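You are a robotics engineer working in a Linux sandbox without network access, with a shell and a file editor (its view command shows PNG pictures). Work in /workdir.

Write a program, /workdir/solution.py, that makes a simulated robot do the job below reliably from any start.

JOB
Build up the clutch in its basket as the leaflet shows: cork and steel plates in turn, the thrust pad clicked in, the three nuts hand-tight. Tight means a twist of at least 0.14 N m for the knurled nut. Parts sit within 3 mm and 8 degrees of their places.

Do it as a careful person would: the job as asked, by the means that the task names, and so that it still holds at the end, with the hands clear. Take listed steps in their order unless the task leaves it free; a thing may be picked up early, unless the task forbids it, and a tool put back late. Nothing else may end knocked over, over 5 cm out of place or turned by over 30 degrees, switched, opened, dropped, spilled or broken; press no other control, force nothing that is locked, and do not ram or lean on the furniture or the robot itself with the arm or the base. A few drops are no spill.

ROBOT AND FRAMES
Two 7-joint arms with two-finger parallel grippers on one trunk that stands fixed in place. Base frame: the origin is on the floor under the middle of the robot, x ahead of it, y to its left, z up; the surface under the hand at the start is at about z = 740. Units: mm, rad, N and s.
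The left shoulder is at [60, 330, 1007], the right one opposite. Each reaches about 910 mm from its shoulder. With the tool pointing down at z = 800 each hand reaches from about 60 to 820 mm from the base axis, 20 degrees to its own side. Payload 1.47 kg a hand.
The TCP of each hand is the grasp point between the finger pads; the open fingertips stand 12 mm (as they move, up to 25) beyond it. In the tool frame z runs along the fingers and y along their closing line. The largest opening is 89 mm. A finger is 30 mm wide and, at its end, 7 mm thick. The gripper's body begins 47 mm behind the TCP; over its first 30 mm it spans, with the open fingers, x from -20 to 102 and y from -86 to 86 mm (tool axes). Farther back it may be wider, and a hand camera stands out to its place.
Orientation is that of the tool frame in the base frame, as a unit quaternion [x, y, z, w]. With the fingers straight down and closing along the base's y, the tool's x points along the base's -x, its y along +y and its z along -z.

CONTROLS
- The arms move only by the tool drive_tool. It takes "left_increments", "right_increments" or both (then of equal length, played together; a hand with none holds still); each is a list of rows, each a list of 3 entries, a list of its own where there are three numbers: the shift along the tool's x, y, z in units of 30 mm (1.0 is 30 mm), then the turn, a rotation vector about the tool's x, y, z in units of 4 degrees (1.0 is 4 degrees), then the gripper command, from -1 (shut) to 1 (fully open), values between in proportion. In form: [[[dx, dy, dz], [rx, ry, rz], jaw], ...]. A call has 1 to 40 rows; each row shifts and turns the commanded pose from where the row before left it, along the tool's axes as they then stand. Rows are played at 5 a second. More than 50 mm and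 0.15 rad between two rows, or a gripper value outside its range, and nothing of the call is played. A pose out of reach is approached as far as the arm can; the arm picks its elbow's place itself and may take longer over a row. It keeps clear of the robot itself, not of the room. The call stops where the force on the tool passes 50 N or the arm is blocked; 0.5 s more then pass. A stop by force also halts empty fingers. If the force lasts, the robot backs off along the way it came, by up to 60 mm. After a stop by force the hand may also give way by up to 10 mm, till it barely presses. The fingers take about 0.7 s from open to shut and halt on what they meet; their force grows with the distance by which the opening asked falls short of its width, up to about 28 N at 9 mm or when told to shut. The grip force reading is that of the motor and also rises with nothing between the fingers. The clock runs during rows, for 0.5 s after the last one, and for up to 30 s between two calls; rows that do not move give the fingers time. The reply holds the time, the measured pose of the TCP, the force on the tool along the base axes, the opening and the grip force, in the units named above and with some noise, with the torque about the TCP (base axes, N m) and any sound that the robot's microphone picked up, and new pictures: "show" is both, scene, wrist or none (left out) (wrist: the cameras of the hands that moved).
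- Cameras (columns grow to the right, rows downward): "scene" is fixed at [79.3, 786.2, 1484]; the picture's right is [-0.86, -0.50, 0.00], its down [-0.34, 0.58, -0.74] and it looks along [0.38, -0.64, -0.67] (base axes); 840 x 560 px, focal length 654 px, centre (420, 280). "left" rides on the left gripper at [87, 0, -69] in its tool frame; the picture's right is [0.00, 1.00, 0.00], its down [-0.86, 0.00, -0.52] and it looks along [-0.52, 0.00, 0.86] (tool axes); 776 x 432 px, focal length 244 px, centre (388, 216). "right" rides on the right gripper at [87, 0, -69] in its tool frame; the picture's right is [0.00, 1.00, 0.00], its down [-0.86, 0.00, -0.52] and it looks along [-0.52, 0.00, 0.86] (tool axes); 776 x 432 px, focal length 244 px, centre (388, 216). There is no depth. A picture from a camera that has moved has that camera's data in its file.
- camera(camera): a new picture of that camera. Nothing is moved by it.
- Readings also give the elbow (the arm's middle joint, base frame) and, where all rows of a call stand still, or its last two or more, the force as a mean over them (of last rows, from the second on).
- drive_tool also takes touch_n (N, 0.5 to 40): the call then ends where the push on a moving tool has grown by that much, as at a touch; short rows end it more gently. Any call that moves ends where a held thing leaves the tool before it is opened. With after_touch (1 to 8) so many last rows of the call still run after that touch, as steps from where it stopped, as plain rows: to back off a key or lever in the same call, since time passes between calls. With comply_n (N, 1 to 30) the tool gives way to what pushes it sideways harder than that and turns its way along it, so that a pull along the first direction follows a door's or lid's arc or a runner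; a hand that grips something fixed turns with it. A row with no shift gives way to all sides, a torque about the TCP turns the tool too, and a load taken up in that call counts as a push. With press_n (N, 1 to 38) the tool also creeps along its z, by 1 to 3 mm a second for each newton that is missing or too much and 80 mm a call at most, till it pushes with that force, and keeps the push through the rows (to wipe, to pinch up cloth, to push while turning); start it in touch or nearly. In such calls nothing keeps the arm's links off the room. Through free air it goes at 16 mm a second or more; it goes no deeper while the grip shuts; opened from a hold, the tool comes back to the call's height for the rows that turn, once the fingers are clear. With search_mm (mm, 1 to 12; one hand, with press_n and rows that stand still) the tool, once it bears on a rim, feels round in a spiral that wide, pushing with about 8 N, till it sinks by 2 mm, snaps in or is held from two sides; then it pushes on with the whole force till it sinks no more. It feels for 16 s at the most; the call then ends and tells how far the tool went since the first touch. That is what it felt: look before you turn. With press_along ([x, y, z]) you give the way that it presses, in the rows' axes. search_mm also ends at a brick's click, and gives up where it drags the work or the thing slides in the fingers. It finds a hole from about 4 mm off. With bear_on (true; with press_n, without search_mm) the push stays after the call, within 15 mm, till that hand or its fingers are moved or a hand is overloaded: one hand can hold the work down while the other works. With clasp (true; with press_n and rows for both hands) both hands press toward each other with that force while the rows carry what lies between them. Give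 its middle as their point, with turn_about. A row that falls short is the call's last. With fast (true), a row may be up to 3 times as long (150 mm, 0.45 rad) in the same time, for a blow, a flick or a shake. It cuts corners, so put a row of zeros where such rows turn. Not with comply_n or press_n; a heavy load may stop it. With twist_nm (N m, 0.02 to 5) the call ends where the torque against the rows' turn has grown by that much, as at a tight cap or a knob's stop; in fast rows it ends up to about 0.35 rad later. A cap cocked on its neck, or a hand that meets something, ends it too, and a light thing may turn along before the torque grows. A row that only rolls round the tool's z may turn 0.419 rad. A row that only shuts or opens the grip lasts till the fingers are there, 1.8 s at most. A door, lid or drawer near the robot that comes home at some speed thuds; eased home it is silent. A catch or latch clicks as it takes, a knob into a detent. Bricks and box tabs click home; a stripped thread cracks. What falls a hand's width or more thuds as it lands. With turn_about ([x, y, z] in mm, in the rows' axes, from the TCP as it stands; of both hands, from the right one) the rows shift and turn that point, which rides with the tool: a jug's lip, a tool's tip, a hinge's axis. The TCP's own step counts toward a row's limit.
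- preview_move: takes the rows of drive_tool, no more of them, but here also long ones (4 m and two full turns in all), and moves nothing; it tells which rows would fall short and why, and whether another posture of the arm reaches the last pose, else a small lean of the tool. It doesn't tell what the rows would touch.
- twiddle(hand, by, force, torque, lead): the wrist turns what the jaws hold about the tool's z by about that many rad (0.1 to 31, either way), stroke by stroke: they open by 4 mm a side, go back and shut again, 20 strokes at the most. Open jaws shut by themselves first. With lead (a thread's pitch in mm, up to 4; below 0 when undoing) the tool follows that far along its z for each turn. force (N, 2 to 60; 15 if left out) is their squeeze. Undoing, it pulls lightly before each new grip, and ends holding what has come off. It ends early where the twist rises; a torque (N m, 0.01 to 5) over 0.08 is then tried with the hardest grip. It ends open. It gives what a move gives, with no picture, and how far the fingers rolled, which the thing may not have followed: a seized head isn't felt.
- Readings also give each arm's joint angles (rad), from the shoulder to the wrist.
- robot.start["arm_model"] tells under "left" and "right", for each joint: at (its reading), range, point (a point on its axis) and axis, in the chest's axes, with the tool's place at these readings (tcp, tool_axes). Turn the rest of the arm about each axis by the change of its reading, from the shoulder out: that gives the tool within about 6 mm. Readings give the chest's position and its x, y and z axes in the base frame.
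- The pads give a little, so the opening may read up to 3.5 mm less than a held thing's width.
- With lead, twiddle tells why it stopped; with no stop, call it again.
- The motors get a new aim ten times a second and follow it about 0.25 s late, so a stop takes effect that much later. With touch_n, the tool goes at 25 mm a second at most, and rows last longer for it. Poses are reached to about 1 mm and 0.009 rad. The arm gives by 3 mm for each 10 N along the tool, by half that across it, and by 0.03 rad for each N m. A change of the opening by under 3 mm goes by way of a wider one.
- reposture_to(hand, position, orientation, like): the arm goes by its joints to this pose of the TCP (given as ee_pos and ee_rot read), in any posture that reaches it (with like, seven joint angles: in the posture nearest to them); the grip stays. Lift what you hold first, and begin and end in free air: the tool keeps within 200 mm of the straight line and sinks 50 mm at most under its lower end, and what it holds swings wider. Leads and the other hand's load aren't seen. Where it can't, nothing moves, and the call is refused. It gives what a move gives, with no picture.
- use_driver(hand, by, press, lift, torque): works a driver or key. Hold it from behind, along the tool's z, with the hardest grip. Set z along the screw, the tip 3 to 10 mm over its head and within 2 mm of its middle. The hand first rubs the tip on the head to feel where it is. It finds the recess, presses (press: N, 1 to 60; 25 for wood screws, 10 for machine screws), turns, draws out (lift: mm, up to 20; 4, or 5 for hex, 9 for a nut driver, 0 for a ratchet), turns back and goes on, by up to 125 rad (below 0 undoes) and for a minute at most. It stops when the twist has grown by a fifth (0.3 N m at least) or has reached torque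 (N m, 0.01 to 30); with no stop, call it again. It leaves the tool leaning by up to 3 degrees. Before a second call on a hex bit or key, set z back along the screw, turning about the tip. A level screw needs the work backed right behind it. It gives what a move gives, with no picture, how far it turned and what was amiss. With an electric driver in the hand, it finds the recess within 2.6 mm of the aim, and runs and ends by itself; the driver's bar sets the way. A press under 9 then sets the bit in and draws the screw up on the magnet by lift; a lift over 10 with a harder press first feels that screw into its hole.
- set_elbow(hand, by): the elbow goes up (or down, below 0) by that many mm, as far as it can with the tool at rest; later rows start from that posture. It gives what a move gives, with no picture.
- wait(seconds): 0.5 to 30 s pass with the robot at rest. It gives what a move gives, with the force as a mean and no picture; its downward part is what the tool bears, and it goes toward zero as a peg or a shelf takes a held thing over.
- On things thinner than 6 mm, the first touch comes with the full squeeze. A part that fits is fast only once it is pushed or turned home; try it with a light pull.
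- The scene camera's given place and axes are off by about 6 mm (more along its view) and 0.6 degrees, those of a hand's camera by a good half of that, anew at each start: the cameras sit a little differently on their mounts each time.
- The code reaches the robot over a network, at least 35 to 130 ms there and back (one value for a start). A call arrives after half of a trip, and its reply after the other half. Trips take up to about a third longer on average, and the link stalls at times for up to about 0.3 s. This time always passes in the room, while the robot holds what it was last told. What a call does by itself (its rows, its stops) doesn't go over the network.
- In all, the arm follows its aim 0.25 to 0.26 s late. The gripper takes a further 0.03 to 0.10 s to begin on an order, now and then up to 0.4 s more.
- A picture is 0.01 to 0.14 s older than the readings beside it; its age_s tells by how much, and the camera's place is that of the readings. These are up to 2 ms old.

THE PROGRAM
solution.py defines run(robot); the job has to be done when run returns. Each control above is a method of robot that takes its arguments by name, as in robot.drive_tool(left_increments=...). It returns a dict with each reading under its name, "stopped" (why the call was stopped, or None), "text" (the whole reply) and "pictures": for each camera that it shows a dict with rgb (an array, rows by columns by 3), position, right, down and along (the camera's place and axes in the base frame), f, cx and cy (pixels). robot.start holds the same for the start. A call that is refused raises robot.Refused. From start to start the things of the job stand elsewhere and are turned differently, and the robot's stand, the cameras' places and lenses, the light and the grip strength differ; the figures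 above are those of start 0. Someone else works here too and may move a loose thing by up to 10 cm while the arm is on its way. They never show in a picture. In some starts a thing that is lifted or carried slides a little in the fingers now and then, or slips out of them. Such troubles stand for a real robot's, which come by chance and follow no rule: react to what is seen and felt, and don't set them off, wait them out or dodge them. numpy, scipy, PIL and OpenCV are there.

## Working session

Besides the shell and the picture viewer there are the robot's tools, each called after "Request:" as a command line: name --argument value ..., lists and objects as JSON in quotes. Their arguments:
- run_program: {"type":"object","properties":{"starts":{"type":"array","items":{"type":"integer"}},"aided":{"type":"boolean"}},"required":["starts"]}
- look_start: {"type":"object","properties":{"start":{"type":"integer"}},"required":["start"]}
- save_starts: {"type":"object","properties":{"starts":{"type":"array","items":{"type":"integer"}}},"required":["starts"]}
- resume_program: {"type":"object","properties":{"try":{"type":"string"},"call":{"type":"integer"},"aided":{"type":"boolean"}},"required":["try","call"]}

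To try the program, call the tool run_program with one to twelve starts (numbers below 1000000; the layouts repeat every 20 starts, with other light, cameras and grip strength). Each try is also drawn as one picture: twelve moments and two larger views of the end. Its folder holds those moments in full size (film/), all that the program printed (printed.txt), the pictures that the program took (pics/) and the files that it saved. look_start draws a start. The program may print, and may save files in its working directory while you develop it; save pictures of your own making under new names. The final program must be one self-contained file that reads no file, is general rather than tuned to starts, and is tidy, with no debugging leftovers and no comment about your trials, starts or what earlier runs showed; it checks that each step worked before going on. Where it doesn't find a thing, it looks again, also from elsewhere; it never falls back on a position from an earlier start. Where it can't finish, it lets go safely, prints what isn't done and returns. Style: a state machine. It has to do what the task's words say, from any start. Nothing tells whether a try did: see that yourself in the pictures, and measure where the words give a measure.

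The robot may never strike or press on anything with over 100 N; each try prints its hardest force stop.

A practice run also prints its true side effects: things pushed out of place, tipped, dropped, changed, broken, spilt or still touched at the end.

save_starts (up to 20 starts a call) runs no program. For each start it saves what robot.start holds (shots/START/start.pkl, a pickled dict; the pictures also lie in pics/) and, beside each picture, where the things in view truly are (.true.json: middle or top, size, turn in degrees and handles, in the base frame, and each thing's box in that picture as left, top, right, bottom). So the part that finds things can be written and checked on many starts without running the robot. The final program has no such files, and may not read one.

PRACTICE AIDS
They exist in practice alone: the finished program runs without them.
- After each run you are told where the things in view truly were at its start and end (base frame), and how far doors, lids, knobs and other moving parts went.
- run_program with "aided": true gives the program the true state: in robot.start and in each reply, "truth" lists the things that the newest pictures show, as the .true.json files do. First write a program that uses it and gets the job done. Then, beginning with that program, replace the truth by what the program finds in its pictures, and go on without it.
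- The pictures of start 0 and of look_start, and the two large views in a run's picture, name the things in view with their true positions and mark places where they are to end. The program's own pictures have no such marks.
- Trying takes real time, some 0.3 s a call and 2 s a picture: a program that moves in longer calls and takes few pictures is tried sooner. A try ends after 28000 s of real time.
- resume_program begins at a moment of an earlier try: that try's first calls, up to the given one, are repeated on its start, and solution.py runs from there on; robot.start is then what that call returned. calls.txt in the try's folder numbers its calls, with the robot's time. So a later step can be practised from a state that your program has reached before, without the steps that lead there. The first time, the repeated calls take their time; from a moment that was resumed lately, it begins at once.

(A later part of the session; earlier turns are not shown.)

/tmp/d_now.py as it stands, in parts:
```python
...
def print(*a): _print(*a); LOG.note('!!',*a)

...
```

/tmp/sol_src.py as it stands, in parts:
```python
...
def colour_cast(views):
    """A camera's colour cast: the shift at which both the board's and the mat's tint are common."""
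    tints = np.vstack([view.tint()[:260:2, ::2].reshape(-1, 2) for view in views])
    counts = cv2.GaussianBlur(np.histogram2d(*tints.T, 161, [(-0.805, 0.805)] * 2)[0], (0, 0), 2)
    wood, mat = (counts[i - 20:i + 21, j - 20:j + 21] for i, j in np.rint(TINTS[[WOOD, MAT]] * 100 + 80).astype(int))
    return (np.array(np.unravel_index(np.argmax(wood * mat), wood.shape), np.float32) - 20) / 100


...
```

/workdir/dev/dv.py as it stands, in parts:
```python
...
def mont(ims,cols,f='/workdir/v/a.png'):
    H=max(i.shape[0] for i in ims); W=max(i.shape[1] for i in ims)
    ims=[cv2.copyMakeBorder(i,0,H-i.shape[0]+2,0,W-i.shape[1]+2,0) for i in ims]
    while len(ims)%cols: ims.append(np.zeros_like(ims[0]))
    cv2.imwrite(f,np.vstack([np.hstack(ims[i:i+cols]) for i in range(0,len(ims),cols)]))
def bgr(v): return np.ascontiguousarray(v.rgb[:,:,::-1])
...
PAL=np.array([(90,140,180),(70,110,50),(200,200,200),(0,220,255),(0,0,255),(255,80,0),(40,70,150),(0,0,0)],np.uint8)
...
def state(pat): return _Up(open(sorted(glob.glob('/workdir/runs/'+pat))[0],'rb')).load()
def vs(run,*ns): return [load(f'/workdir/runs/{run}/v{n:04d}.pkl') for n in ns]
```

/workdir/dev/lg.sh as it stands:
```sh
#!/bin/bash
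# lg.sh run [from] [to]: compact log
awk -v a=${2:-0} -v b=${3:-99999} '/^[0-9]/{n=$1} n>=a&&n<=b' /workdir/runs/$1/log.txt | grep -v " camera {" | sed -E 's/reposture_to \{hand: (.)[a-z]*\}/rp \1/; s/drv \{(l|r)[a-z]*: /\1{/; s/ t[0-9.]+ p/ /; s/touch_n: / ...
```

Request:
run_program --starts '[160,162,164,165,167,169,170,171,173,175,176,179]' --aided true

```text
start 160: the program ran to its end; ended at 1621 s after 1182 calls; force stops 0; side effects: none; picture: runs/025_start160/film.png
truly, at the start (base frame, mm): clutch basket middle [550.0, 70.0, 784.0], turned -90.0 degrees; thrust washer middle [608.0, 170.0, 762.0], turned -90.0 degrees; clutch hub middle [398.0, 70.0, 781.0], turned -70.0 degrees; cork plate middle [415.0, 260.0, 761.0], turned -60.0 degrees; steel plate middle [415.0, -120.0, 761.0], turned -78.0 degrees; cork plate middle [565.0, 260.0, 761.0], turned -63.0 degrees; steel plate middle [565.0, -120.0, 761.0], turned -107.0 degrees; cork plate middle [415.0, 400.0, 761.0], turned -57.0 degrees; steel plate middle [565.0, -260.0, 761.0], turned -40.0 degrees; cork plate middle [565.0, 400.0, 761.0], turned -61.0 degrees; pressure plate middle [352.0, -258.0, 761.0], turned 90.0 degrees; clutch spring middle [319.0, 208.0, 750.0], turned 61.0 degrees; clutch spring middle [302.0, 162.0, 750.0], turned 92.0 degrees; clutch spring middle [684.0, 306.0, 750.0], turned -84.0 degrees; thrust pad middle [562.0, -18.0, 759.0], turned -122.0 degrees; knurled nut middle [668.0, -25.0, 745.0], turned 133.0 degrees
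truly, at the end (base frame, mm): clutch basket middle [550.0, 70.0, 784.0], turned -90.0 degrees; clutch hub middle [550.0, 70.0, 819.0], turned -90.0 degrees; cork plate middle [550.0, 70.0, 799.0], turned 150.0 degrees; cork plate middle [550.0, 70.0, 807.0], turned 150.0 degrees; cork plate middle [550.0, 70.0, 794.0], turned 150.0 degrees; cork plate middle [550.0, 70.0, 803.0], turned 150.0 degrees; pressure plate middle [550.0, 70.0, 818.0], turned 151.0 degrees; clutch spring middle [550.0, 91.0, 827.0], turned 61.0 degrees; clutch spring middle [532.0, 60.0, 827.0], turned -58.0 degrees; clutch spring middle [568.0, 60.0, 827.0], turned 146.0 degrees; thrust pad middle [550.0, 70.0, 827.0], turned -50.0 degrees; knurled nut middle [568.0, 60.0, 842.0], turned 143.0 degrees; knurled nut middle [550.0, 91.0, 842.0], turned 122.0 degrees; knurled nut middle [532.0, 60.0, 842.0], turned 170.0 degrees
The clutch is built up.

start 162: the program ran to its end; ended at 1452 s after 1042 calls; force stops 0; side effects: none; picture: runs/025_start162/film.png
truly, at the start (base frame, mm): clutch basket middle [550.0, 170.0, 784.0], turned -90.0 degrees; thrust washer middle [608.0, 270.0, 762.0], turned -90.0 degrees; clutch hub middle [355.0, 159.0, 781.0], turned 13.0 degrees; cork plate middle [415.0, 360.0, 761.0], turned -60.0 degrees; steel plate middle [415.0, -20.0, 761.0], turned -78.0 degrees; cork plate middle [565.0, 360.0, 761.0], turned -63.0 degrees; steel plate middle [565.0, -20.0, 761.0], turned -107.0 degrees; cork plate middle [415.0, 500.0, 761.0], turned -57.0 degrees; steel plate middle [565.0, -160.0, 761.0], turned -40.0 degrees; cork plate middle [565.0, 500.0, 761.0], turned -61.0 degrees; pressure plate middle [415.0, -202.0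, 764.0], turned 0.0 degrees; clutch spring middle [309.0, 5.0, 750.0], turned 136.0 degrees; clutch spring middle [439.0, 132.0, 762.0], turned -32.0 degrees; clutch spring middle [310.0, 46.0, 747.0], turned -89.0 degrees; thrust pad middle [656.0, 248.0, 747.0], turned 60.0 degrees; knurled nut middle [312.0, -129.0, 745.0], turned 44.0 degrees
truly, at the end (base frame, mm): clutch basket middle [550.0, 170.0, 784.0], turned -90.0 degrees; clutch hub middle [550.0, 170.0, 819.0], turned 30.0 degrees; cork plate middle [550.0, 170.0, 794.0], turned -150.0 degrees; cork plate middle [551.0, 170.0, 803.0], turned 150.0 degrees; cork plate middle [550.0, 170.0, 799.0], turned -90.0 degrees; cork plate middle [550.0, 170.0, 807.0], turned 150.0 degrees; pressure plate middle [550.0, 170.0, 818.0], turned -89.0 degrees; clutch spring middle [550.0, 191.0, 827.0], turned 136.0 degrees; clutch spring middle [532.0, 160.0, 827.0], turned 88.0 degrees; clutch spring middle [568.0, 160.0, 827.0], turned -175.0 degrees; thrust pad middle [550.0, 170.0, 827.0], turned 0.0 degrees; knurled nut middle [532.0, 160.0, 842.0], turned 23.0 degrees; knurled nut middle [550.0, 191.0, 842.0], turned 111.0 degrees; knurled nut middle [568.0, 160.0, 842.0], turned -77.0 degrees; clutch parts board middle [490.0, 170.0, 750.0], turned -90.0 degrees
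The clutch is built up.

start 164: the program ran to its end; ended at 1436 s after 1110 calls; force stops 0; side effects: none; picture: runs/025_start164/film.png
truly, at the start (base frame, mm): clutch basket middle [550.0, 170.0, 784.0], turned -90.0 degrees; thrust washer middle [608.0, 270.0, 762.0], turned -90.0 degrees; clutch hub middle [398.0, 170.0, 781.0], turned -70.0 degrees; cork plate middle [415.0, 360.0, 761.0], turned -60.0 degrees; steel plate middle [415.0, -20.0, 761.0], turned -78.0 degrees; cork plate middle [565.0, 360.0, 761.0], turned -63.0 degrees; steel plate middle [565.0, -20.0, 761.0], turned -107.0 degrees; cork plate middle [415.0, 500.0, 761.0], turned -57.0 degrees; steel plate middle [565.0, -160.0, 761.0], turned -40.0 degrees; cork plate middle [565.0, 500.0, 761.0], turned -61.0 degrees; pressure plate middle [423.0, -200.0, 764.0], turned -3.0 degrees; clutch spring middle [308.0, 36.0, 750.0], turned 15.0 degrees; clutch spring middle [313.0, 409.0, 750.0], turned -25.0 degrees; clutch spring middle [308.0, 143.0, 750.0], turned -163.0 degrees; thrust pad middle [654.0, 22.0, 747.0], turned 17.0 degrees; knurled nut middle [663.0, 100.0, 745.0], turned -103.0 degrees
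truly, at the end (base frame, mm): clutch basket middle [550.0, 170.0, 784.0], turned -90.0 degrees; clutch hub middle [550.0, 170.0, 819.0], turned -90.0 degrees; cork plate middle [550.0, 170.0, 794.0], turned -150.0 degrees; cork plate middle [550.0, 170.0, 803.0], turned 151.0 degrees; cork plate middle [550.0, 170.0, 799.0], turned 150.0 degrees; cork plate middle [550.0, 170.0, 807.0], turned -90.0 degrees; pressure plate middle [550.0, 170.0, 818.0], turned -89.0 degrees; clutch spring middle [568.0, 160.0, 827.0], turned 55.0 degrees; clutch spring middle [549.0, 191.0, 827.0], turned -24.0 degrees; clutch spring middle [532.0, 160.0, 827.0], turned 106.0 degrees; thrust pad middle [550.0, 170.0, 827.0], turned 17.0 degrees; knurled nut middle [568.0, 160.0, 842.0], turned 80.0 degrees; knurled nut middle [532.0, 160.0, 842.0], turned 141.0 degrees; knurled nut middle [550.0, 191.0, 842.0], turned -70.0 degrees; clutch parts board middle [490.0, 170.0, 750.0], turned -90.0 degrees
The clutch is built up.

start 165: the program ran to its end; ended at 1448 s after 1051 calls; force stops 0; side effects: none; picture: runs/025_start165/film.png
truly, at the start (base frame, mm): clutch basket middle [550.0, 70.0, 784.0], turned -90.0 degrees; thrust washer middle [608.0, 170.0, 762.0], turned -90.0 degrees; clutch hub middle [398.0, 70.0, 781.0], turned -70.0 degrees; cork plate middle [415.0, 260.0, 761.0], turned -60.0 degrees; steel plate middle [415.0, -120.0, 761.0], turned -78.0 degrees; cork plate middle [565.0, 260.0, 761.0], turned -63.0 degrees; steel plate middle [565.0, -120.0, 761.0], turned -107.0 degrees; cork plate middle [415.0, 400.0, 761.0], turned -57.0 degrees; steel plate middle [565.0, -260.0, 761.0], turned -40.0 degrees; cork plate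 middle [565.0, 400.0, 761.0], turned -61.0 degrees; pressure plate middle [415.0, -260.0, 769.0], turned -75.0 degrees; clutch spring middle [305.0, 187.0, 750.0], turned 117.0 degrees; clutch spring middle [576.0, -27.0, 762.0], turned 156.0 degrees; clutch spring middle [307.0, 304.0, 750.0], turned -134.0 degrees; thrust pad middle [641.0, 17.0, 759.0], turned -83.0 degrees; knurled nut middle [393.0, -37.0, 757.0], turned 72.0 degrees
truly, at the end (base frame, mm): clutch basket middle [550.0, 70.0, 784.0], turned -90.0 degrees; clutch hub middle [550.0, 70.0, 819.0], turned -89.0 degrees; cork plate middle [550.0, 70.0, 799.0], turned 150.0 degrees; cork plate middle [550.0, 70.0, 803.0], turned 150.0 degrees; cork plate middle [550.0, 70.0, 794.0], turned 150.0 degrees; cork plate middle [550.0, 70.0, 807.0], turned 150.0 degrees; pressure plate middle [550.0, 70.0, 818.0], turned 32.0 degrees; clutch spring middle [549.0, 91.0, 827.0], turned -133.0 degrees; clutch spring middle [568.0, 60.0, 827.0], turned 27.0 degrees; clutch spring middle [532.0, 59.0, 827.0], turned -164.0 degrees; thrust pad middle [550.0, 70.0, 827.0], turned 86.0 degrees; knurled nut middle [549.0, 91.0, 842.0], turned 118.0 degrees; knurled nut middle [532.0, 59.0, 842.0], turned -41.0 degrees; knurled nut middle [568.0, 60.0, 842.0], turned 115.0 degrees
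The clutch is built up.

start 167: the program ran to its end; ended at 1941 s after 1451 calls; force stops 0; side effects: none; picture: runs/025_start167/film.png
truly, at the start (base frame, mm): clutch basket middle [500.0, 70.0, 784.0], turned -90.0 degrees; thrust washer middle [558.0, 170.0, 762.0], turned -90.0 degrees; clutch hub middle [327.0, 44.0, 781.0], turned 169.0 degrees; cork plate middle [365.0, 260.0, 761.0], turned -60.0 degrees; steel plate middle [365.0, -120.0, 761.0], turned -78.0 degrees; cork plate middle [515.0, 260.0, 761.0], turned -63.0 degrees; steel plate middle [515.0, -120.0, 761.0], turned -107.0 degrees; cork plate middle [365.0, 400.0, 761.0], turned -57.0 degrees; steel plate middle [515.0, -260.0, 761.0], turned -40.0 degrees; cork plate middle [515.0, 400.0, 761.0], turned -61.0 degrees; pressure plate middle [370.0, -279.0, 763.0], turned 96.0 degrees; clutch spring middle [489.0, 162.0, 762.0], turned -153.0 degrees; clutch spring middle [603.0, 12.0, 750.0], turned 22.0 degrees; clutch spring middle [445.0, 157.0, 762.0], turned 171.0 degrees; thrust pad middle [632.0, -127.0, 751.0], turned -170.0 degrees; knurled nut middle [265.0, -74.0, 750.0], turned -82.0 degrees
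truly, at the end (base frame, mm): clutch basket middle [500.0, 70.0, 784.0], turned -90.0 degrees; clutch hub middle [501.0, 70.0, 819.0], turned 150.0 degrees; cork plate middle [500.0, 70.0, 803.0], turned 150.0 degrees; cork plate middle [500.0, 70.0, 807.0], turned 150.0 degrees; pressure plate middle [500.0, 70.0, 818.0], turned -90.0 degrees; clutch spring middle [483.0, 59.0, 827.0], turned -34.0 degrees; clutch spring middle [518.0, 60.0, 827.0], turned 27.0 degrees; clutch spring middle [500.0, 90.0, 827.0], turned 169.0 degrees; thrust pad middle [500.0, 70.0, 827.0], turned 76.0 degrees; knurled nut middle [500.0, 91.0, 842.0], turned -68.0 degrees; knurled nut middle [482.0, 59.0, 842.0], turned 131.0 degrees; knurled nut middle [519.0, 59.0, 842.0], turned -160.0 degrees; clutch parts board middle [440.0, 70.0, 750.0], turned -90.0 degrees
Trouble: the thrust pad did not stay in the fingers
Trouble: the thrust pad has been moved
Trouble: the spring stays 4 mm over its seat
Trouble: the spring stays 4 mm over its seat
Trouble: the spring stays 6 mm over its seat
Trouble: the spring stays 6 mm over its seat
Trouble: the nut offers no grip within reach
The clutch is built up.

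start 169: the program ran to its end; ended at 1528 s after 1091 calls; force stops 0; side effects: none; picture: runs/025_start169/film.png
truly, at the start (base frame, mm): clutch basket middle [550.0, 120.0, 784.0], turned -90.0 degrees; thrust washer middle [608.0, 220.0, 762.0], turned -90.0 degrees; clutch hub middle [398.0, 120.0, 781.0], turned -70.0 degrees; cork plate middle [415.0, 310.0, 761.0], turned -60.0 degrees; steel plate middle [415.0, -70.0, 761.0], turned -78.0 degrees; cork plate middle [565.0, 310.0, 761.0], turned -63.0 degrees; steel plate middle [565.0, -70.0, 761.0], turned -107.0 degrees; cork plate middle [415.0, 450.0, 761.0], turned -57.0 degrees; steel plate middle [565.0, -210.0, 761.0], turned -40.0 degrees; cork plate middle [565.0, 450.0, 761.0], turned -61.0 degrees; pressure plate middle [415.0, -210.0, 769.0], turned -75.0 degrees; clutch spring middle [654.0, 145.0, 750.0], turned 79.0 degrees; clutch spring middle [315.0, 243.0, 750.0], turned 177.0 degrees; clutch spring middle [656.0, -31.0, 750.0], turned 8.0 degrees; thrust pad middle [637.0, 115.0, 759.0], turned -103.0 degrees; knurled nut middle [557.0, 26.0, 757.0], turned 18.0 degrees
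truly, at the end (base frame, mm): clutch basket middle [550.0, 120.0, 784.0], turned -90.0 degrees; clutch hub middle [550.0, 120.0, 819.0], turned -89.0 degrees; cork plate middle [550.0, 120.0, 807.0], turned 151.0 degrees; pressure plate middle [551.0, 120.0, 818.0], turned 152.0 degrees; clutch spring middle [532.0, 109.0, 827.0], turned -41.0 degrees; clutch spring middle [549.0, 141.0, 827.0], turned 177.0 degrees; clutch spring middle [568.0, 110.0, 827.0], turned 150.0 degrees; thrust pad middle [551.0, 120.0, 827.0], turned 78.0 degrees; knurled nut middle [569.0, 110.0, 842.0], turned 58.0 degrees; knurled nut middle [532.0, 109.0, 842.0], turned -16.0 degrees; knurled nut middle [550.0, 141.0, 842.0], turned -46.0 degrees; clutch parts board middle [490.0, 120.0, 750.0], turned -90.0 degrees
The clutch is built up.

start 170: the program ran to its end; ended at 1694 s after 1294 calls; force stops 0; side effects: none; picture: runs/025_start170/film.png
truly, at the start (base frame, mm): clutch basket middle [650.0, 170.0, 784.0], turned -90.0 degrees; thrust washer middle [708.0, 270.0, 762.0], turned -90.0 degrees; clutch hub middle [512.0, 181.0, 781.0], turned -166.0 degrees; cork plate middle [515.0, 360.0, 761.0], turned -60.0 degrees; steel plate middle [515.0, -20.0, 761.0], turned -78.0 degrees; cork plate middle [665.0, 360.0, 761.0], turned -63.0 degrees; steel plate middle [665.0, -20.0, 761.0], turned -107.0 degrees; cork plate middle [515.0, 500.0, 761.0], turned -57.0 degrees; steel plate middle [665.0, -160.0, 761.0], turned -40.0 degrees; cork plate middle [665.0, 500.0, 761.0], turned -61.0 degrees; pressure plate middle [521.0, -228.0, 761.0], turned 175.0 degrees; clutch spring middle [405.0, 280.0, 750.0], turned -144.0 degrees; clutch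 spring middle [638.0, 84.0, 762.0], turned -94.0 degrees; clutch spring middle [412.0, 404.0, 750.0], turned -130.0 degrees; thrust pad middle [761.0, -106.0, 747.0], turned 54.0 degrees; knurled nut middle [405.0, 159.0, 745.0], turned 144.0 degrees
truly, at the end (base frame, mm): clutch basket middle [650.0, 170.0, 784.0], turned -90.0 degrees; clutch hub middle [650.0, 170.0, 819.0], turned 29.0 degrees; cork plate middle [650.0, 170.0, 794.0], turned 90.0 degrees; cork plate middle [650.0, 170.0, 803.0], turned 150.0 degrees; cork plate middle [650.0, 170.0, 799.0], turned -90.0 degrees; cork plate middle [650.0, 170.0, 807.0], turned 150.0 degrees; pressure plate middle [650.0, 170.0, 818.0], turned -89.0 degrees; clutch spring middle [668.0, 160.0, 827.0], turned -114.0 degrees; clutch spring middle [632.0, 160.0, 827.0], turned -122.0 degrees; clutch spring middle [650.0, 191.0, 827.0], turned -134.0 degrees; thrust pad middle [650.0, 170.0, 827.0], turned 40.0 degrees; knurled nut middle [632.0, 160.0, 842.0], turned 121.0 degrees; knurled nut middle [650.0, 191.0, 842.0], turned -111.0 degrees; knurled nut middle [668.0, 159.0, 842.0], turned 112.0 degrees
Trouble: the right arm was stopped on its way
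Trouble: the thrust pad is not where it was seen
The clutch is built up.

start 171: the program ran to its end; ended at 1622 s after 1162 calls; force stops 0; side effects: none; picture: runs/025_start171/film.png
truly, at the start (base frame, mm): clutch basket middle [450.0, 120.0, 784.0], turned -90.0 degrees; thrust washer middle [508.0, 220.0, 762.0], turned -90.0 degrees; clutch hub middle [253.0, 116.0, 781.0], turned -93.0 degrees; cork plate middle [315.0, 310.0, 761.0], turned -60.0 degrees; steel plate middle [315.0, -70.0, 761.0], turned -78.0 degrees; cork plate middle [465.0, 310.0, 761.0], turned -63.0 degrees; steel plate middle [465.0, -70.0, 761.0], turned -107.0 degrees; cork plate middle [315.0, 450.0, 761.0], turned -57.0 degrees; steel plate middle [465.0, -210.0, 761.0], turned -40.0 degrees; cork plate middle [465.0, 450.0, 761.0], turned -61.0 degrees; pressure plate middle [271.0, -297.0, 757.0], turned -122.0 degrees; clutch spring middle [308.0, 41.0, 762.0], turned 37.0 degrees; clutch spring middle [575.0, 171.0, 747.0], turned 85.0 degrees; clutch spring middle [359.0, 89.0, 762.0], turned 12.0 degrees; thrust pad middle [579.0, -117.0, 747.0], turned 179.0 degrees; knurled nut middle [344.0, 174.0, 757.0], turned 151.0 degrees
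truly, at the end (base frame, mm): clutch basket middle [450.0, 120.0, 784.0], turned -90.0 degrees; clutch hub middle [450.0, 120.0, 819.0], turned -90.0 degrees; cork plate middle [450.0, 120.0, 807.0], turned 90.0 degrees; pressure plate middle [450.0, 119.0, 818.0], turned -90.0 degrees; clutch spring middle [432.0, 109.0, 827.0], turned 71.0 degrees; clutch spring middle [468.0, 110.0, 827.0], turned -99.0 degrees; clutch spring middle [449.0, 141.0, 827.0], turned -68.0 degrees; thrust pad middle [450.0, 119.0, 827.0], turned 179.0 degrees; knurled nut middle [450.0, 141.0, 842.0], turned -158.0 degrees; knurled nut middle [432.0, 109.0, 842.0], turned 73.0 degrees; knurled nut middle [468.0, 109.0, 842.0], turned -126.0 degrees; clutch parts board middle [390.0, 120.0, 750.0], turned -90.0 degrees
Trouble: the spring is not where it was seen
Trouble: the spring did not stay in the fingers
The clutch is built up.

start 173: the program ran to its end; ended at 29 s after 37 calls; force stops 0; side effects: none; picture: runs/025_start173/film.png
truly, at the start (base frame, mm): clutch basket middle [500.0, 70.0, 784.0], turned -90.0 degrees; thrust washer middle [558.0, 170.0, 762.0], turned -90.0 degrees; clutch hub middle [348.0, 70.0, 781.0], turned -70.0 degrees; cork plate middle [365.0, 260.0, 761.0], turned -60.0 degrees; steel plate middle [365.0, -120.0, 761.0], turned -78.0 degrees; cork plate middle [515.0, 260.0, 761.0], turned -63.0 degrees; steel plate middle [515.0, -120.0, 761.0], turned -107.0 degrees; cork plate middle [365.0, 400.0, 761.0], turned -57.0 degrees; steel plate middle [515.0, -260.0, 761.0], turned -40.0 degrees; cork plate middle [515.0, 400.0, 761.0], turned -61.0 degrees; pressure plate middle [365.0, -260.0, 769.0], turned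 -75.0 degrees; clutch spring middle [255.0, 88.0, 750.0], turned -174.0 degrees; clutch spring middle [403.0, -40.0, 762.0], turned 2.0 degrees; clutch spring middle [265.0, 207.0, 750.0], turned -152.0 degrees; thrust pad middle [260.0, -142.0, 747.0], turned -100.0 degrees; knurled nut middle [273.0, -217.0, 745.0], turned 76.0 degrees
truly, at the end (base frame, mm): clutch basket middle [500.0, 70.0, 784.0], turned -90.0 degrees; thrust washer middle [558.0, 170.0, 762.0], turned -90.0 degrees; clutch hub middle [348.0, 70.0, 781.0], turned -70.0 degrees; cork plate middle [365.0, 260.0, 761.0], turned -60.0 degrees; steel plate middle [365.0, -120.0, 761.0], turned -78.0 degrees; cork plate middle [515.0, 260.0, 761.0], turned -63.0 degrees; steel plate middle [515.0, -120.0, 761.0], turned -107.0 degrees; cork plate middle [365.0, 400.0, 761.0], turned -57.0 degrees; steel plate middle [515.0, -260.0, 761.0], turned -40.0 degrees; cork plate middle [515.0, 400.0, 761.0], turned -61.0 degrees; pressure plate middle [365.0, -260.0, 769.0], turned -75.0 degrees; clutch spring middle [255.0, 88.0, 750.0], turned -174.0 degrees; clutch spring middle [403.0, -40.0, 762.0], turned 2.0 degrees; clutch spring middle [265.0, 207.0, 750.0], turned -152.0 degrees; thrust pad middle [260.0, -142.0, 747.0], turned -100.0 degrees; knurled nut middle [273.0, -217.0, 745.0], turned 76.0 degrees
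Trouble: the right arm cannot get out of the way
Trouble: the right arm cannot get out of the way
Trouble: the right arm cannot get out of the way
Trouble: the right arm cannot get out of the way
Trouble: the right arm cannot get out of the way
Trouble: the right arm cannot get out of the way
Trouble: the right arm cannot get out of the way
Trouble: the right arm cannot get out of the way
Trouble: the right arm cannot get out of the way
Not fitted: thrust washer, hub, cork plate, steel plate, cork plate, steel plate, cork plate, steel plate, cork plate, pressure plate, thrust pad, spring, spring, spring, nut, nut, nut

start 175: the program ran to its end; ended at 1629 s after 1234 calls; force stops 0; side effects: none; picture: runs/025_start175/film.png
truly, at the start (base frame, mm): clutch basket middle [458.0, 75.0, 784.0], turned -90.0 degrees; thrust washer middle [516.0, 175.0, 762.0], turned -90.0 degrees; clutch hub middle [306.0, 75.0, 781.0], turned -70.0 degrees; cork plate middle [323.0, 265.0, 761.0], turned -60.0 degrees; steel plate middle [323.0, -115.0, 761.0], turned -78.0 degrees; cork plate middle [473.0, 265.0, 761.0], turned -63.0 degrees; steel plate middle [473.0, -115.0, 761.0], turned -107.0 degrees; cork plate middle [324.0, 405.0, 761.0], turned -57.0 degrees; steel plate middle [473.0, -255.0, 761.0], turned -40.0 degrees; cork plate middle [474.0, 405.0, 761.0], turned -61.0 degrees; pressure plate middle [261.0, -333.0, 757.0], turned 138.0 degrees; clutch spring middle [207.0, 288.0, 750.0], turned -165.0 degrees; clutch spring middle [198.0, 8.0, 750.0], turned 111.0 degrees; clutch spring middle [223.0, -3.0, 747.0], turned -110.0 degrees; thrust pad middle [428.0, 158.0, 759.0], turned -2.0 degrees; knurled nut middle [270.0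, -17.0, 757.0], turned -90.0 degrees
truly, at the end (base frame, mm): clutch basket middle [458.0, 75.0, 784.0], turned -90.0 degrees; clutch hub middle [458.0, 75.0, 819.0], turned -90.0 degrees; cork plate middle [458.0, 75.0, 794.0], turned -30.0 degrees; cork plate middle [458.0, 75.0, 807.0], turned 150.0 degrees; cork plate middle [458.0, 75.0, 799.0], turned -30.0 degrees; cork plate middle [458.0, 75.0, 803.0], turned 150.0 degrees; pressure plate middle [458.0, 75.0, 818.0], turned -90.0 degrees; clutch spring middle [476.0, 64.0, 827.0], turned -79.0 degrees; clutch spring middle [440.0, 65.0, 827.0], turned 67.0 degrees; clutch spring middle [458.0, 96.0, 827.0], turned -67.0 degrees; thrust pad middle [458.0, 75.0, 827.0], turned 146.0 degrees; knurled nut middle [458.0, 96.0, 842.0], turned -48.0 degrees; knurled nut middle [476.0, 65.0, 842.0], turned -71.0 degrees; knurled nut middle [440.0, 65.0, 842.0], turned -132.0 degrees; clutch parts board middle [398.0, 75.0, 750.0], turned -90.0 degrees
Trouble: the thrust pad is not where it was seen
The clutch is built up.

start 176: the program ran to its end; ended at 1389 s after 1039 calls; force stops 0; side effects: none; picture: runs/025_start176/film.png
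truly, at the start (base frame, mm): clutch basket middle [450.0, 170.0, 784.0], turned -90.0 degrees; thrust washer middle [508.0, 270.0, 762.0], turned -90.0 degrees; clutch hub middle [298.0, 170.0, 781.0], turned -70.0 degrees; cork plate middle [315.0, 360.0, 761.0], turned -60.0 degrees; steel plate middle [315.0, -20.0, 761.0], turned -78.0 degrees; cork plate middle [465.0, 360.0, 761.0], turned -63.0 degrees; steel plate middle [465.0, -20.0, 761.0], turned -107.0 degrees; cork plate middle [315.0, 500.0, 761.0], turned -57.0 degrees; steel plate middle [465.0, -160.0, 761.0], turned -40.0 degrees; cork plate middle [465.0, 500.0, 761.0], turned -61.0 degrees; pressure plate middle [246.0, -214.0, 758.0], turned 67.0 degrees; clutch spring middle [205.0, 143.0, 750.0], turned 180.0 degrees; clutch spring middle [573.0, 403.0, 750.0], turned -117.0 degrees; clutch spring middle [216.0, 340.0, 750.0], turned 30.0 degrees; thrust pad middle [526.0, 76.0, 759.0], turned 9.0 degrees; knurled nut middle [220.0, -115.0, 745.0], turned -116.0 degrees
truly, at the end (base frame, mm): clutch basket middle [450.0, 170.0, 784.0], turned -90.0 degrees; clutch hub middle [450.0, 170.0, 819.0], turned -89.0 degrees; cork plate middle [450.0, 170.0, 794.0], turned -149.0 degrees; cork plate middle [450.0, 170.0, 803.0], turned 150.0 degrees; cork plate middle [450.0, 170.0, 799.0], turned -90.0 degrees; cork plate middle [450.0, 170.0, 807.0], turned -89.0 degrees; pressure plate middle [450.0, 170.0, 818.0], turned 151.0 degrees; clutch spring middle [450.0, 191.0, 827.0], turned 30.0 degrees; clutch spring middle [432.0, 159.0, 827.0], turned 3.0 degrees; clutch spring middle [468.0, 160.0, 827.0], turned 80.0 degrees; thrust pad middle [450.0, 170.0, 827.0], turned 59.0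 degrees; knurled nut middle [432.0, 159.0, 842.0], turned 110.0 degrees; knurled nut middle [450.0, 191.0, 842.0], turned 75.0 degrees; knurled nut middle [469.0, 160.0, 842.0], turned -90.0 degrees; clutch parts board middle [390.0, 170.0, 750.0], turned -90.0 degrees
The clutch is built up.

start 179: the program ran to its end; ended at 1603 s after 1219 calls; force stops 0; side effects: none; picture: runs/025_start179/film.png
truly, at the start (base frame, mm): clutch basket middle [500.0, 70.0, 784.0], turned -90.0 degrees; thrust washer middle [558.0, 170.0, 762.0], turned -90.0 degrees; clutch hub middle [348.0, 70.0, 781.0], turned -70.0 degrees; cork plate middle [365.0, 260.0, 761.0], turned -60.0 degrees; steel plate middle [365.0, -120.0, 761.0], turned -78.0 degrees; cork plate middle [515.0, 260.0, 761.0], turned -63.0 degrees; steel plate middle [515.0, -120.0, 761.0], turned -107.0 degrees; cork plate middle [365.0, 400.0, 761.0], turned -57.0 degrees; steel plate middle [515.0, -260.0, 761.0], turned -40.0 degrees; cork plate middle [515.0, 400.0, 761.0], turned -61.0 degrees; pressure plate middle [359.0, -359.0, 756.0], turned -120.0 degrees; clutch spring middle [377.0, 160.0, 762.0], turned -112.0 degrees; clutch spring middle [248.0, 50.0, 750.0], turned 179.0 degrees; clutch spring middle [590.0, 113.0, 762.0], turned 14.0 degrees; thrust pad middle [461.0, -19.0, 759.0], turned 140.0 degrees; knurled nut middle [272.0, -29.0, 745.0], turned -54.0 degrees
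truly, at the end (base frame, mm): clutch basket middle [500.0, 70.0, 784.0], turned -90.0 degrees; clutch hub middle [500.0, 70.0, 819.0], turned -89.0 degrees; cork plate middle [500.0, 70.0, 807.0], turned 150.0 degrees; cork plate middle [500.0, 70.0, 803.0], turned 150.0 degrees; pressure plate middle [500.0, 70.0, 818.0], turned 32.0 degrees; clutch spring middle [482.0, 60.0, 827.0], turned 10.0 degrees; clutch spring middle [518.0, 60.0, 827.0], turned -176.0 degrees; thrust pad middle [500.0, 70.0, 827.0], turned -111.0 degrees; knurled nut middle [500.0, 91.0, 842.0], turned 175.0 degrees; knurled nut middle [482.0, 59.0, 842.0], turned -147.0 degrees; knurled nut middle [518.0, 60.0, 842.0], turned -119.0 degrees; clutch parts board middle [440.0, 70.0, 750.0], turned -90.0 degrees
Trouble: the right arm was stopped on its way
The clutch is built up.
```

```bash
cd /workdir/dev; W=230 ./lg.sh 025_start173 0 16; grep -a " camera " /workdir/runs/025_start173/log.txt | head -3; cat > q.py <<'P'
from dv import *
for d in sorted(glob.glob('/workdir/runs/02[345]_start*')):
    run=d.split('/')[-1]; j=state(run+'/st*.pk'); v=vs(run,1)[0]
    print(run[-3:],round(j.room.wall),v.tool_pos.round(),colour_cast([v]),j.right.cast,end=' | ')
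V=vs('025_start173',1); V[0].arm.cast=colour_cast(V)
mont([bgr(V[0]),PAL[V[0].colours]],2)
P
python3 q.py
```

```text
# == overview step 0 
# !! Trouble: the right arm cannot get out of the way
# == recover step 0 
2 rp l [380.4,93.5,1083.9] [0.1,0.0,0.0] f[-0.1,0.6,0.0] w88.7
3 l{1} [380.4,93.5,1083.9] [0.1,0.0,0.0] f[-0.4,-0.2,0.1] w88.7
4 l{1} [380.4,93.5,1083.9] [0.1,0.0,0.0] f[-1.0,0.5,0.0] w88.7
# == overview step 0 
# !! Trouble: the right arm cannot get out of the way
# == recover step 0 
6 rp l [380.4,93.5,1083.9] [0.1,0.0,0.0] f[0.2,-0.6,-0.4] w88.7
7 l{1} [380.4,93.5,1083.9] [0.1,0.0,0.0] f[-0.1,-0.7,-0.3] w88.7
8 l{1} [380.4,93.5,1083.9] [0.1,0.0,0.0] f[-0.4,0.2,-0.1] w88.7
# == overview step 0 
# !! Trouble: the right arm cannot get out of the way
# == recover step 0 
10 rp l [380.4,93.5,1083.9] [0.1,0.0,0.0] f[0.2,-0.1,0.2] w88.7
11 l{1} [380.4,93.5,1083.9] [0.1,0.0,0.0] f[-0.1,-0.7,-0.1] w88.7
12 l{1} [380.4,93.5,1083.9] [0.1,0.0,0.0] f[0.0,0.0,-0.5] w88.7
# == overview step 0 
# !! Trouble: the right arm cannot get out of the way
# == recover step 0 
14 rp l [380.4,93.5,1083.9] [0.1,0.0,0.0] f[0.9,0.5,0.6] w88.7
15 l{1} [380.4,93.5,1083.9] [0.1,0.0,0.0] f[-0.4,-0.2,1.2] w88.7
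16 l{1} [380.4,93.5,1083.9] [0.1,0.0,0.0] f[-0.4,-0.4,0.7] w88.7
# == overview step 0 
1 camera {camera: right}
5 camera {camera: right}
9 camera {camera: right}
101 -548 [ 433. -164. 1023.] [0.01 0.  ] [0.01 0.  ] | 103 -584 [ 364. -146. 1088.] [-0.01  0.03] [-0.01  0.03] | 106 -544 [ 370. -128. 1082.] [0. 0.] [0. 0.] | 108 -584 [ 421. -193. 1033.] [0.   0.02] [0.   0.02] | 109 -536 [ 381.  -89. 1103.] [-0.04  0.09] [-0.04  0.09] | 112 -538 [ 436. -155. 1020.] [ 0.02 -0.02] [ 0.02 -0.02] | 113 -603 [ 407. -221. 1030.] [-0.05  0.01] [-0.05  0.01] | 114 -536 [ 429. -175. 1029.] [-0.04  0.04] [-0.04  0.04] | 117 -588 [ 416. -204. 1024.] [-0.01  0.03] [-0.01  0.03] | 118 -532 [ 447. -119. 1042.] [0.   0.02] [0.   0.02] | 125 -586 [ 416. -202. 1025.] [0.01 0.  ] [0.01 0.  ] | 126 -532 [ 382.  -88. 1105.] [-0.01  0.06] [-0.01  0.06] | 140 -588 [ 420. -196. 1049.] [-0.07  0.07] [-0.07  0.07] | 144 -480 [ 389.  -37. 1087.] [-0.03  0.04] [-0.03  0.04] | 149 -540 [ 423. -188. 1053.] [-0.11  0.12] [-0.11  0.12] | 153 -580 [ 431. -315. 1033.] [ 0.04 -0.03] [ 0.04 -0.03] | 160 -579 [ 420. -193. 1028.] [-0.04  0.06] [-0.04  0.06] | 162 -501 [ 437. -153. 1030.] [-0.05  0.08] [-0.05  0.08] | 164 -496 [ 381.  -89. 1102.] [ 0.   -0.01] [ 0.   -0.01] | 165 -580 [ 420. -195. 1064.] [-0.02  0.03] [-0.02  0.03] | 167 -592 [ 417. -273. 1084.] [-0.03  0.02] [-0.03  0.02] | 169 -544 [ 381.  -95. 1095.] [0.   0.01] [0.   0.01] | 170 -502 [ 376. -113. 1088.] [-0.01 -0.02] [-0.01 -0.02] | 171 -528 [ 442. -136. 1022.] [-0.05  0.06] [-0.05  0.06] | 173 -599 [ 578. -305. 1021.] [0.01 0.02] [0.01 0.02] | 175 -599 [ 391. -248. 1046.] [0.02 0.  ] [0.02 0.  ] | 176 -481 [ 381.  -89. 1107.] [ 0.02 -0.03] [ 0.02 -0.03] | 179 -588 [ 422. -190. 1031.] [ 0.09 -0.05] [ 0.09 -0.05] | 
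```

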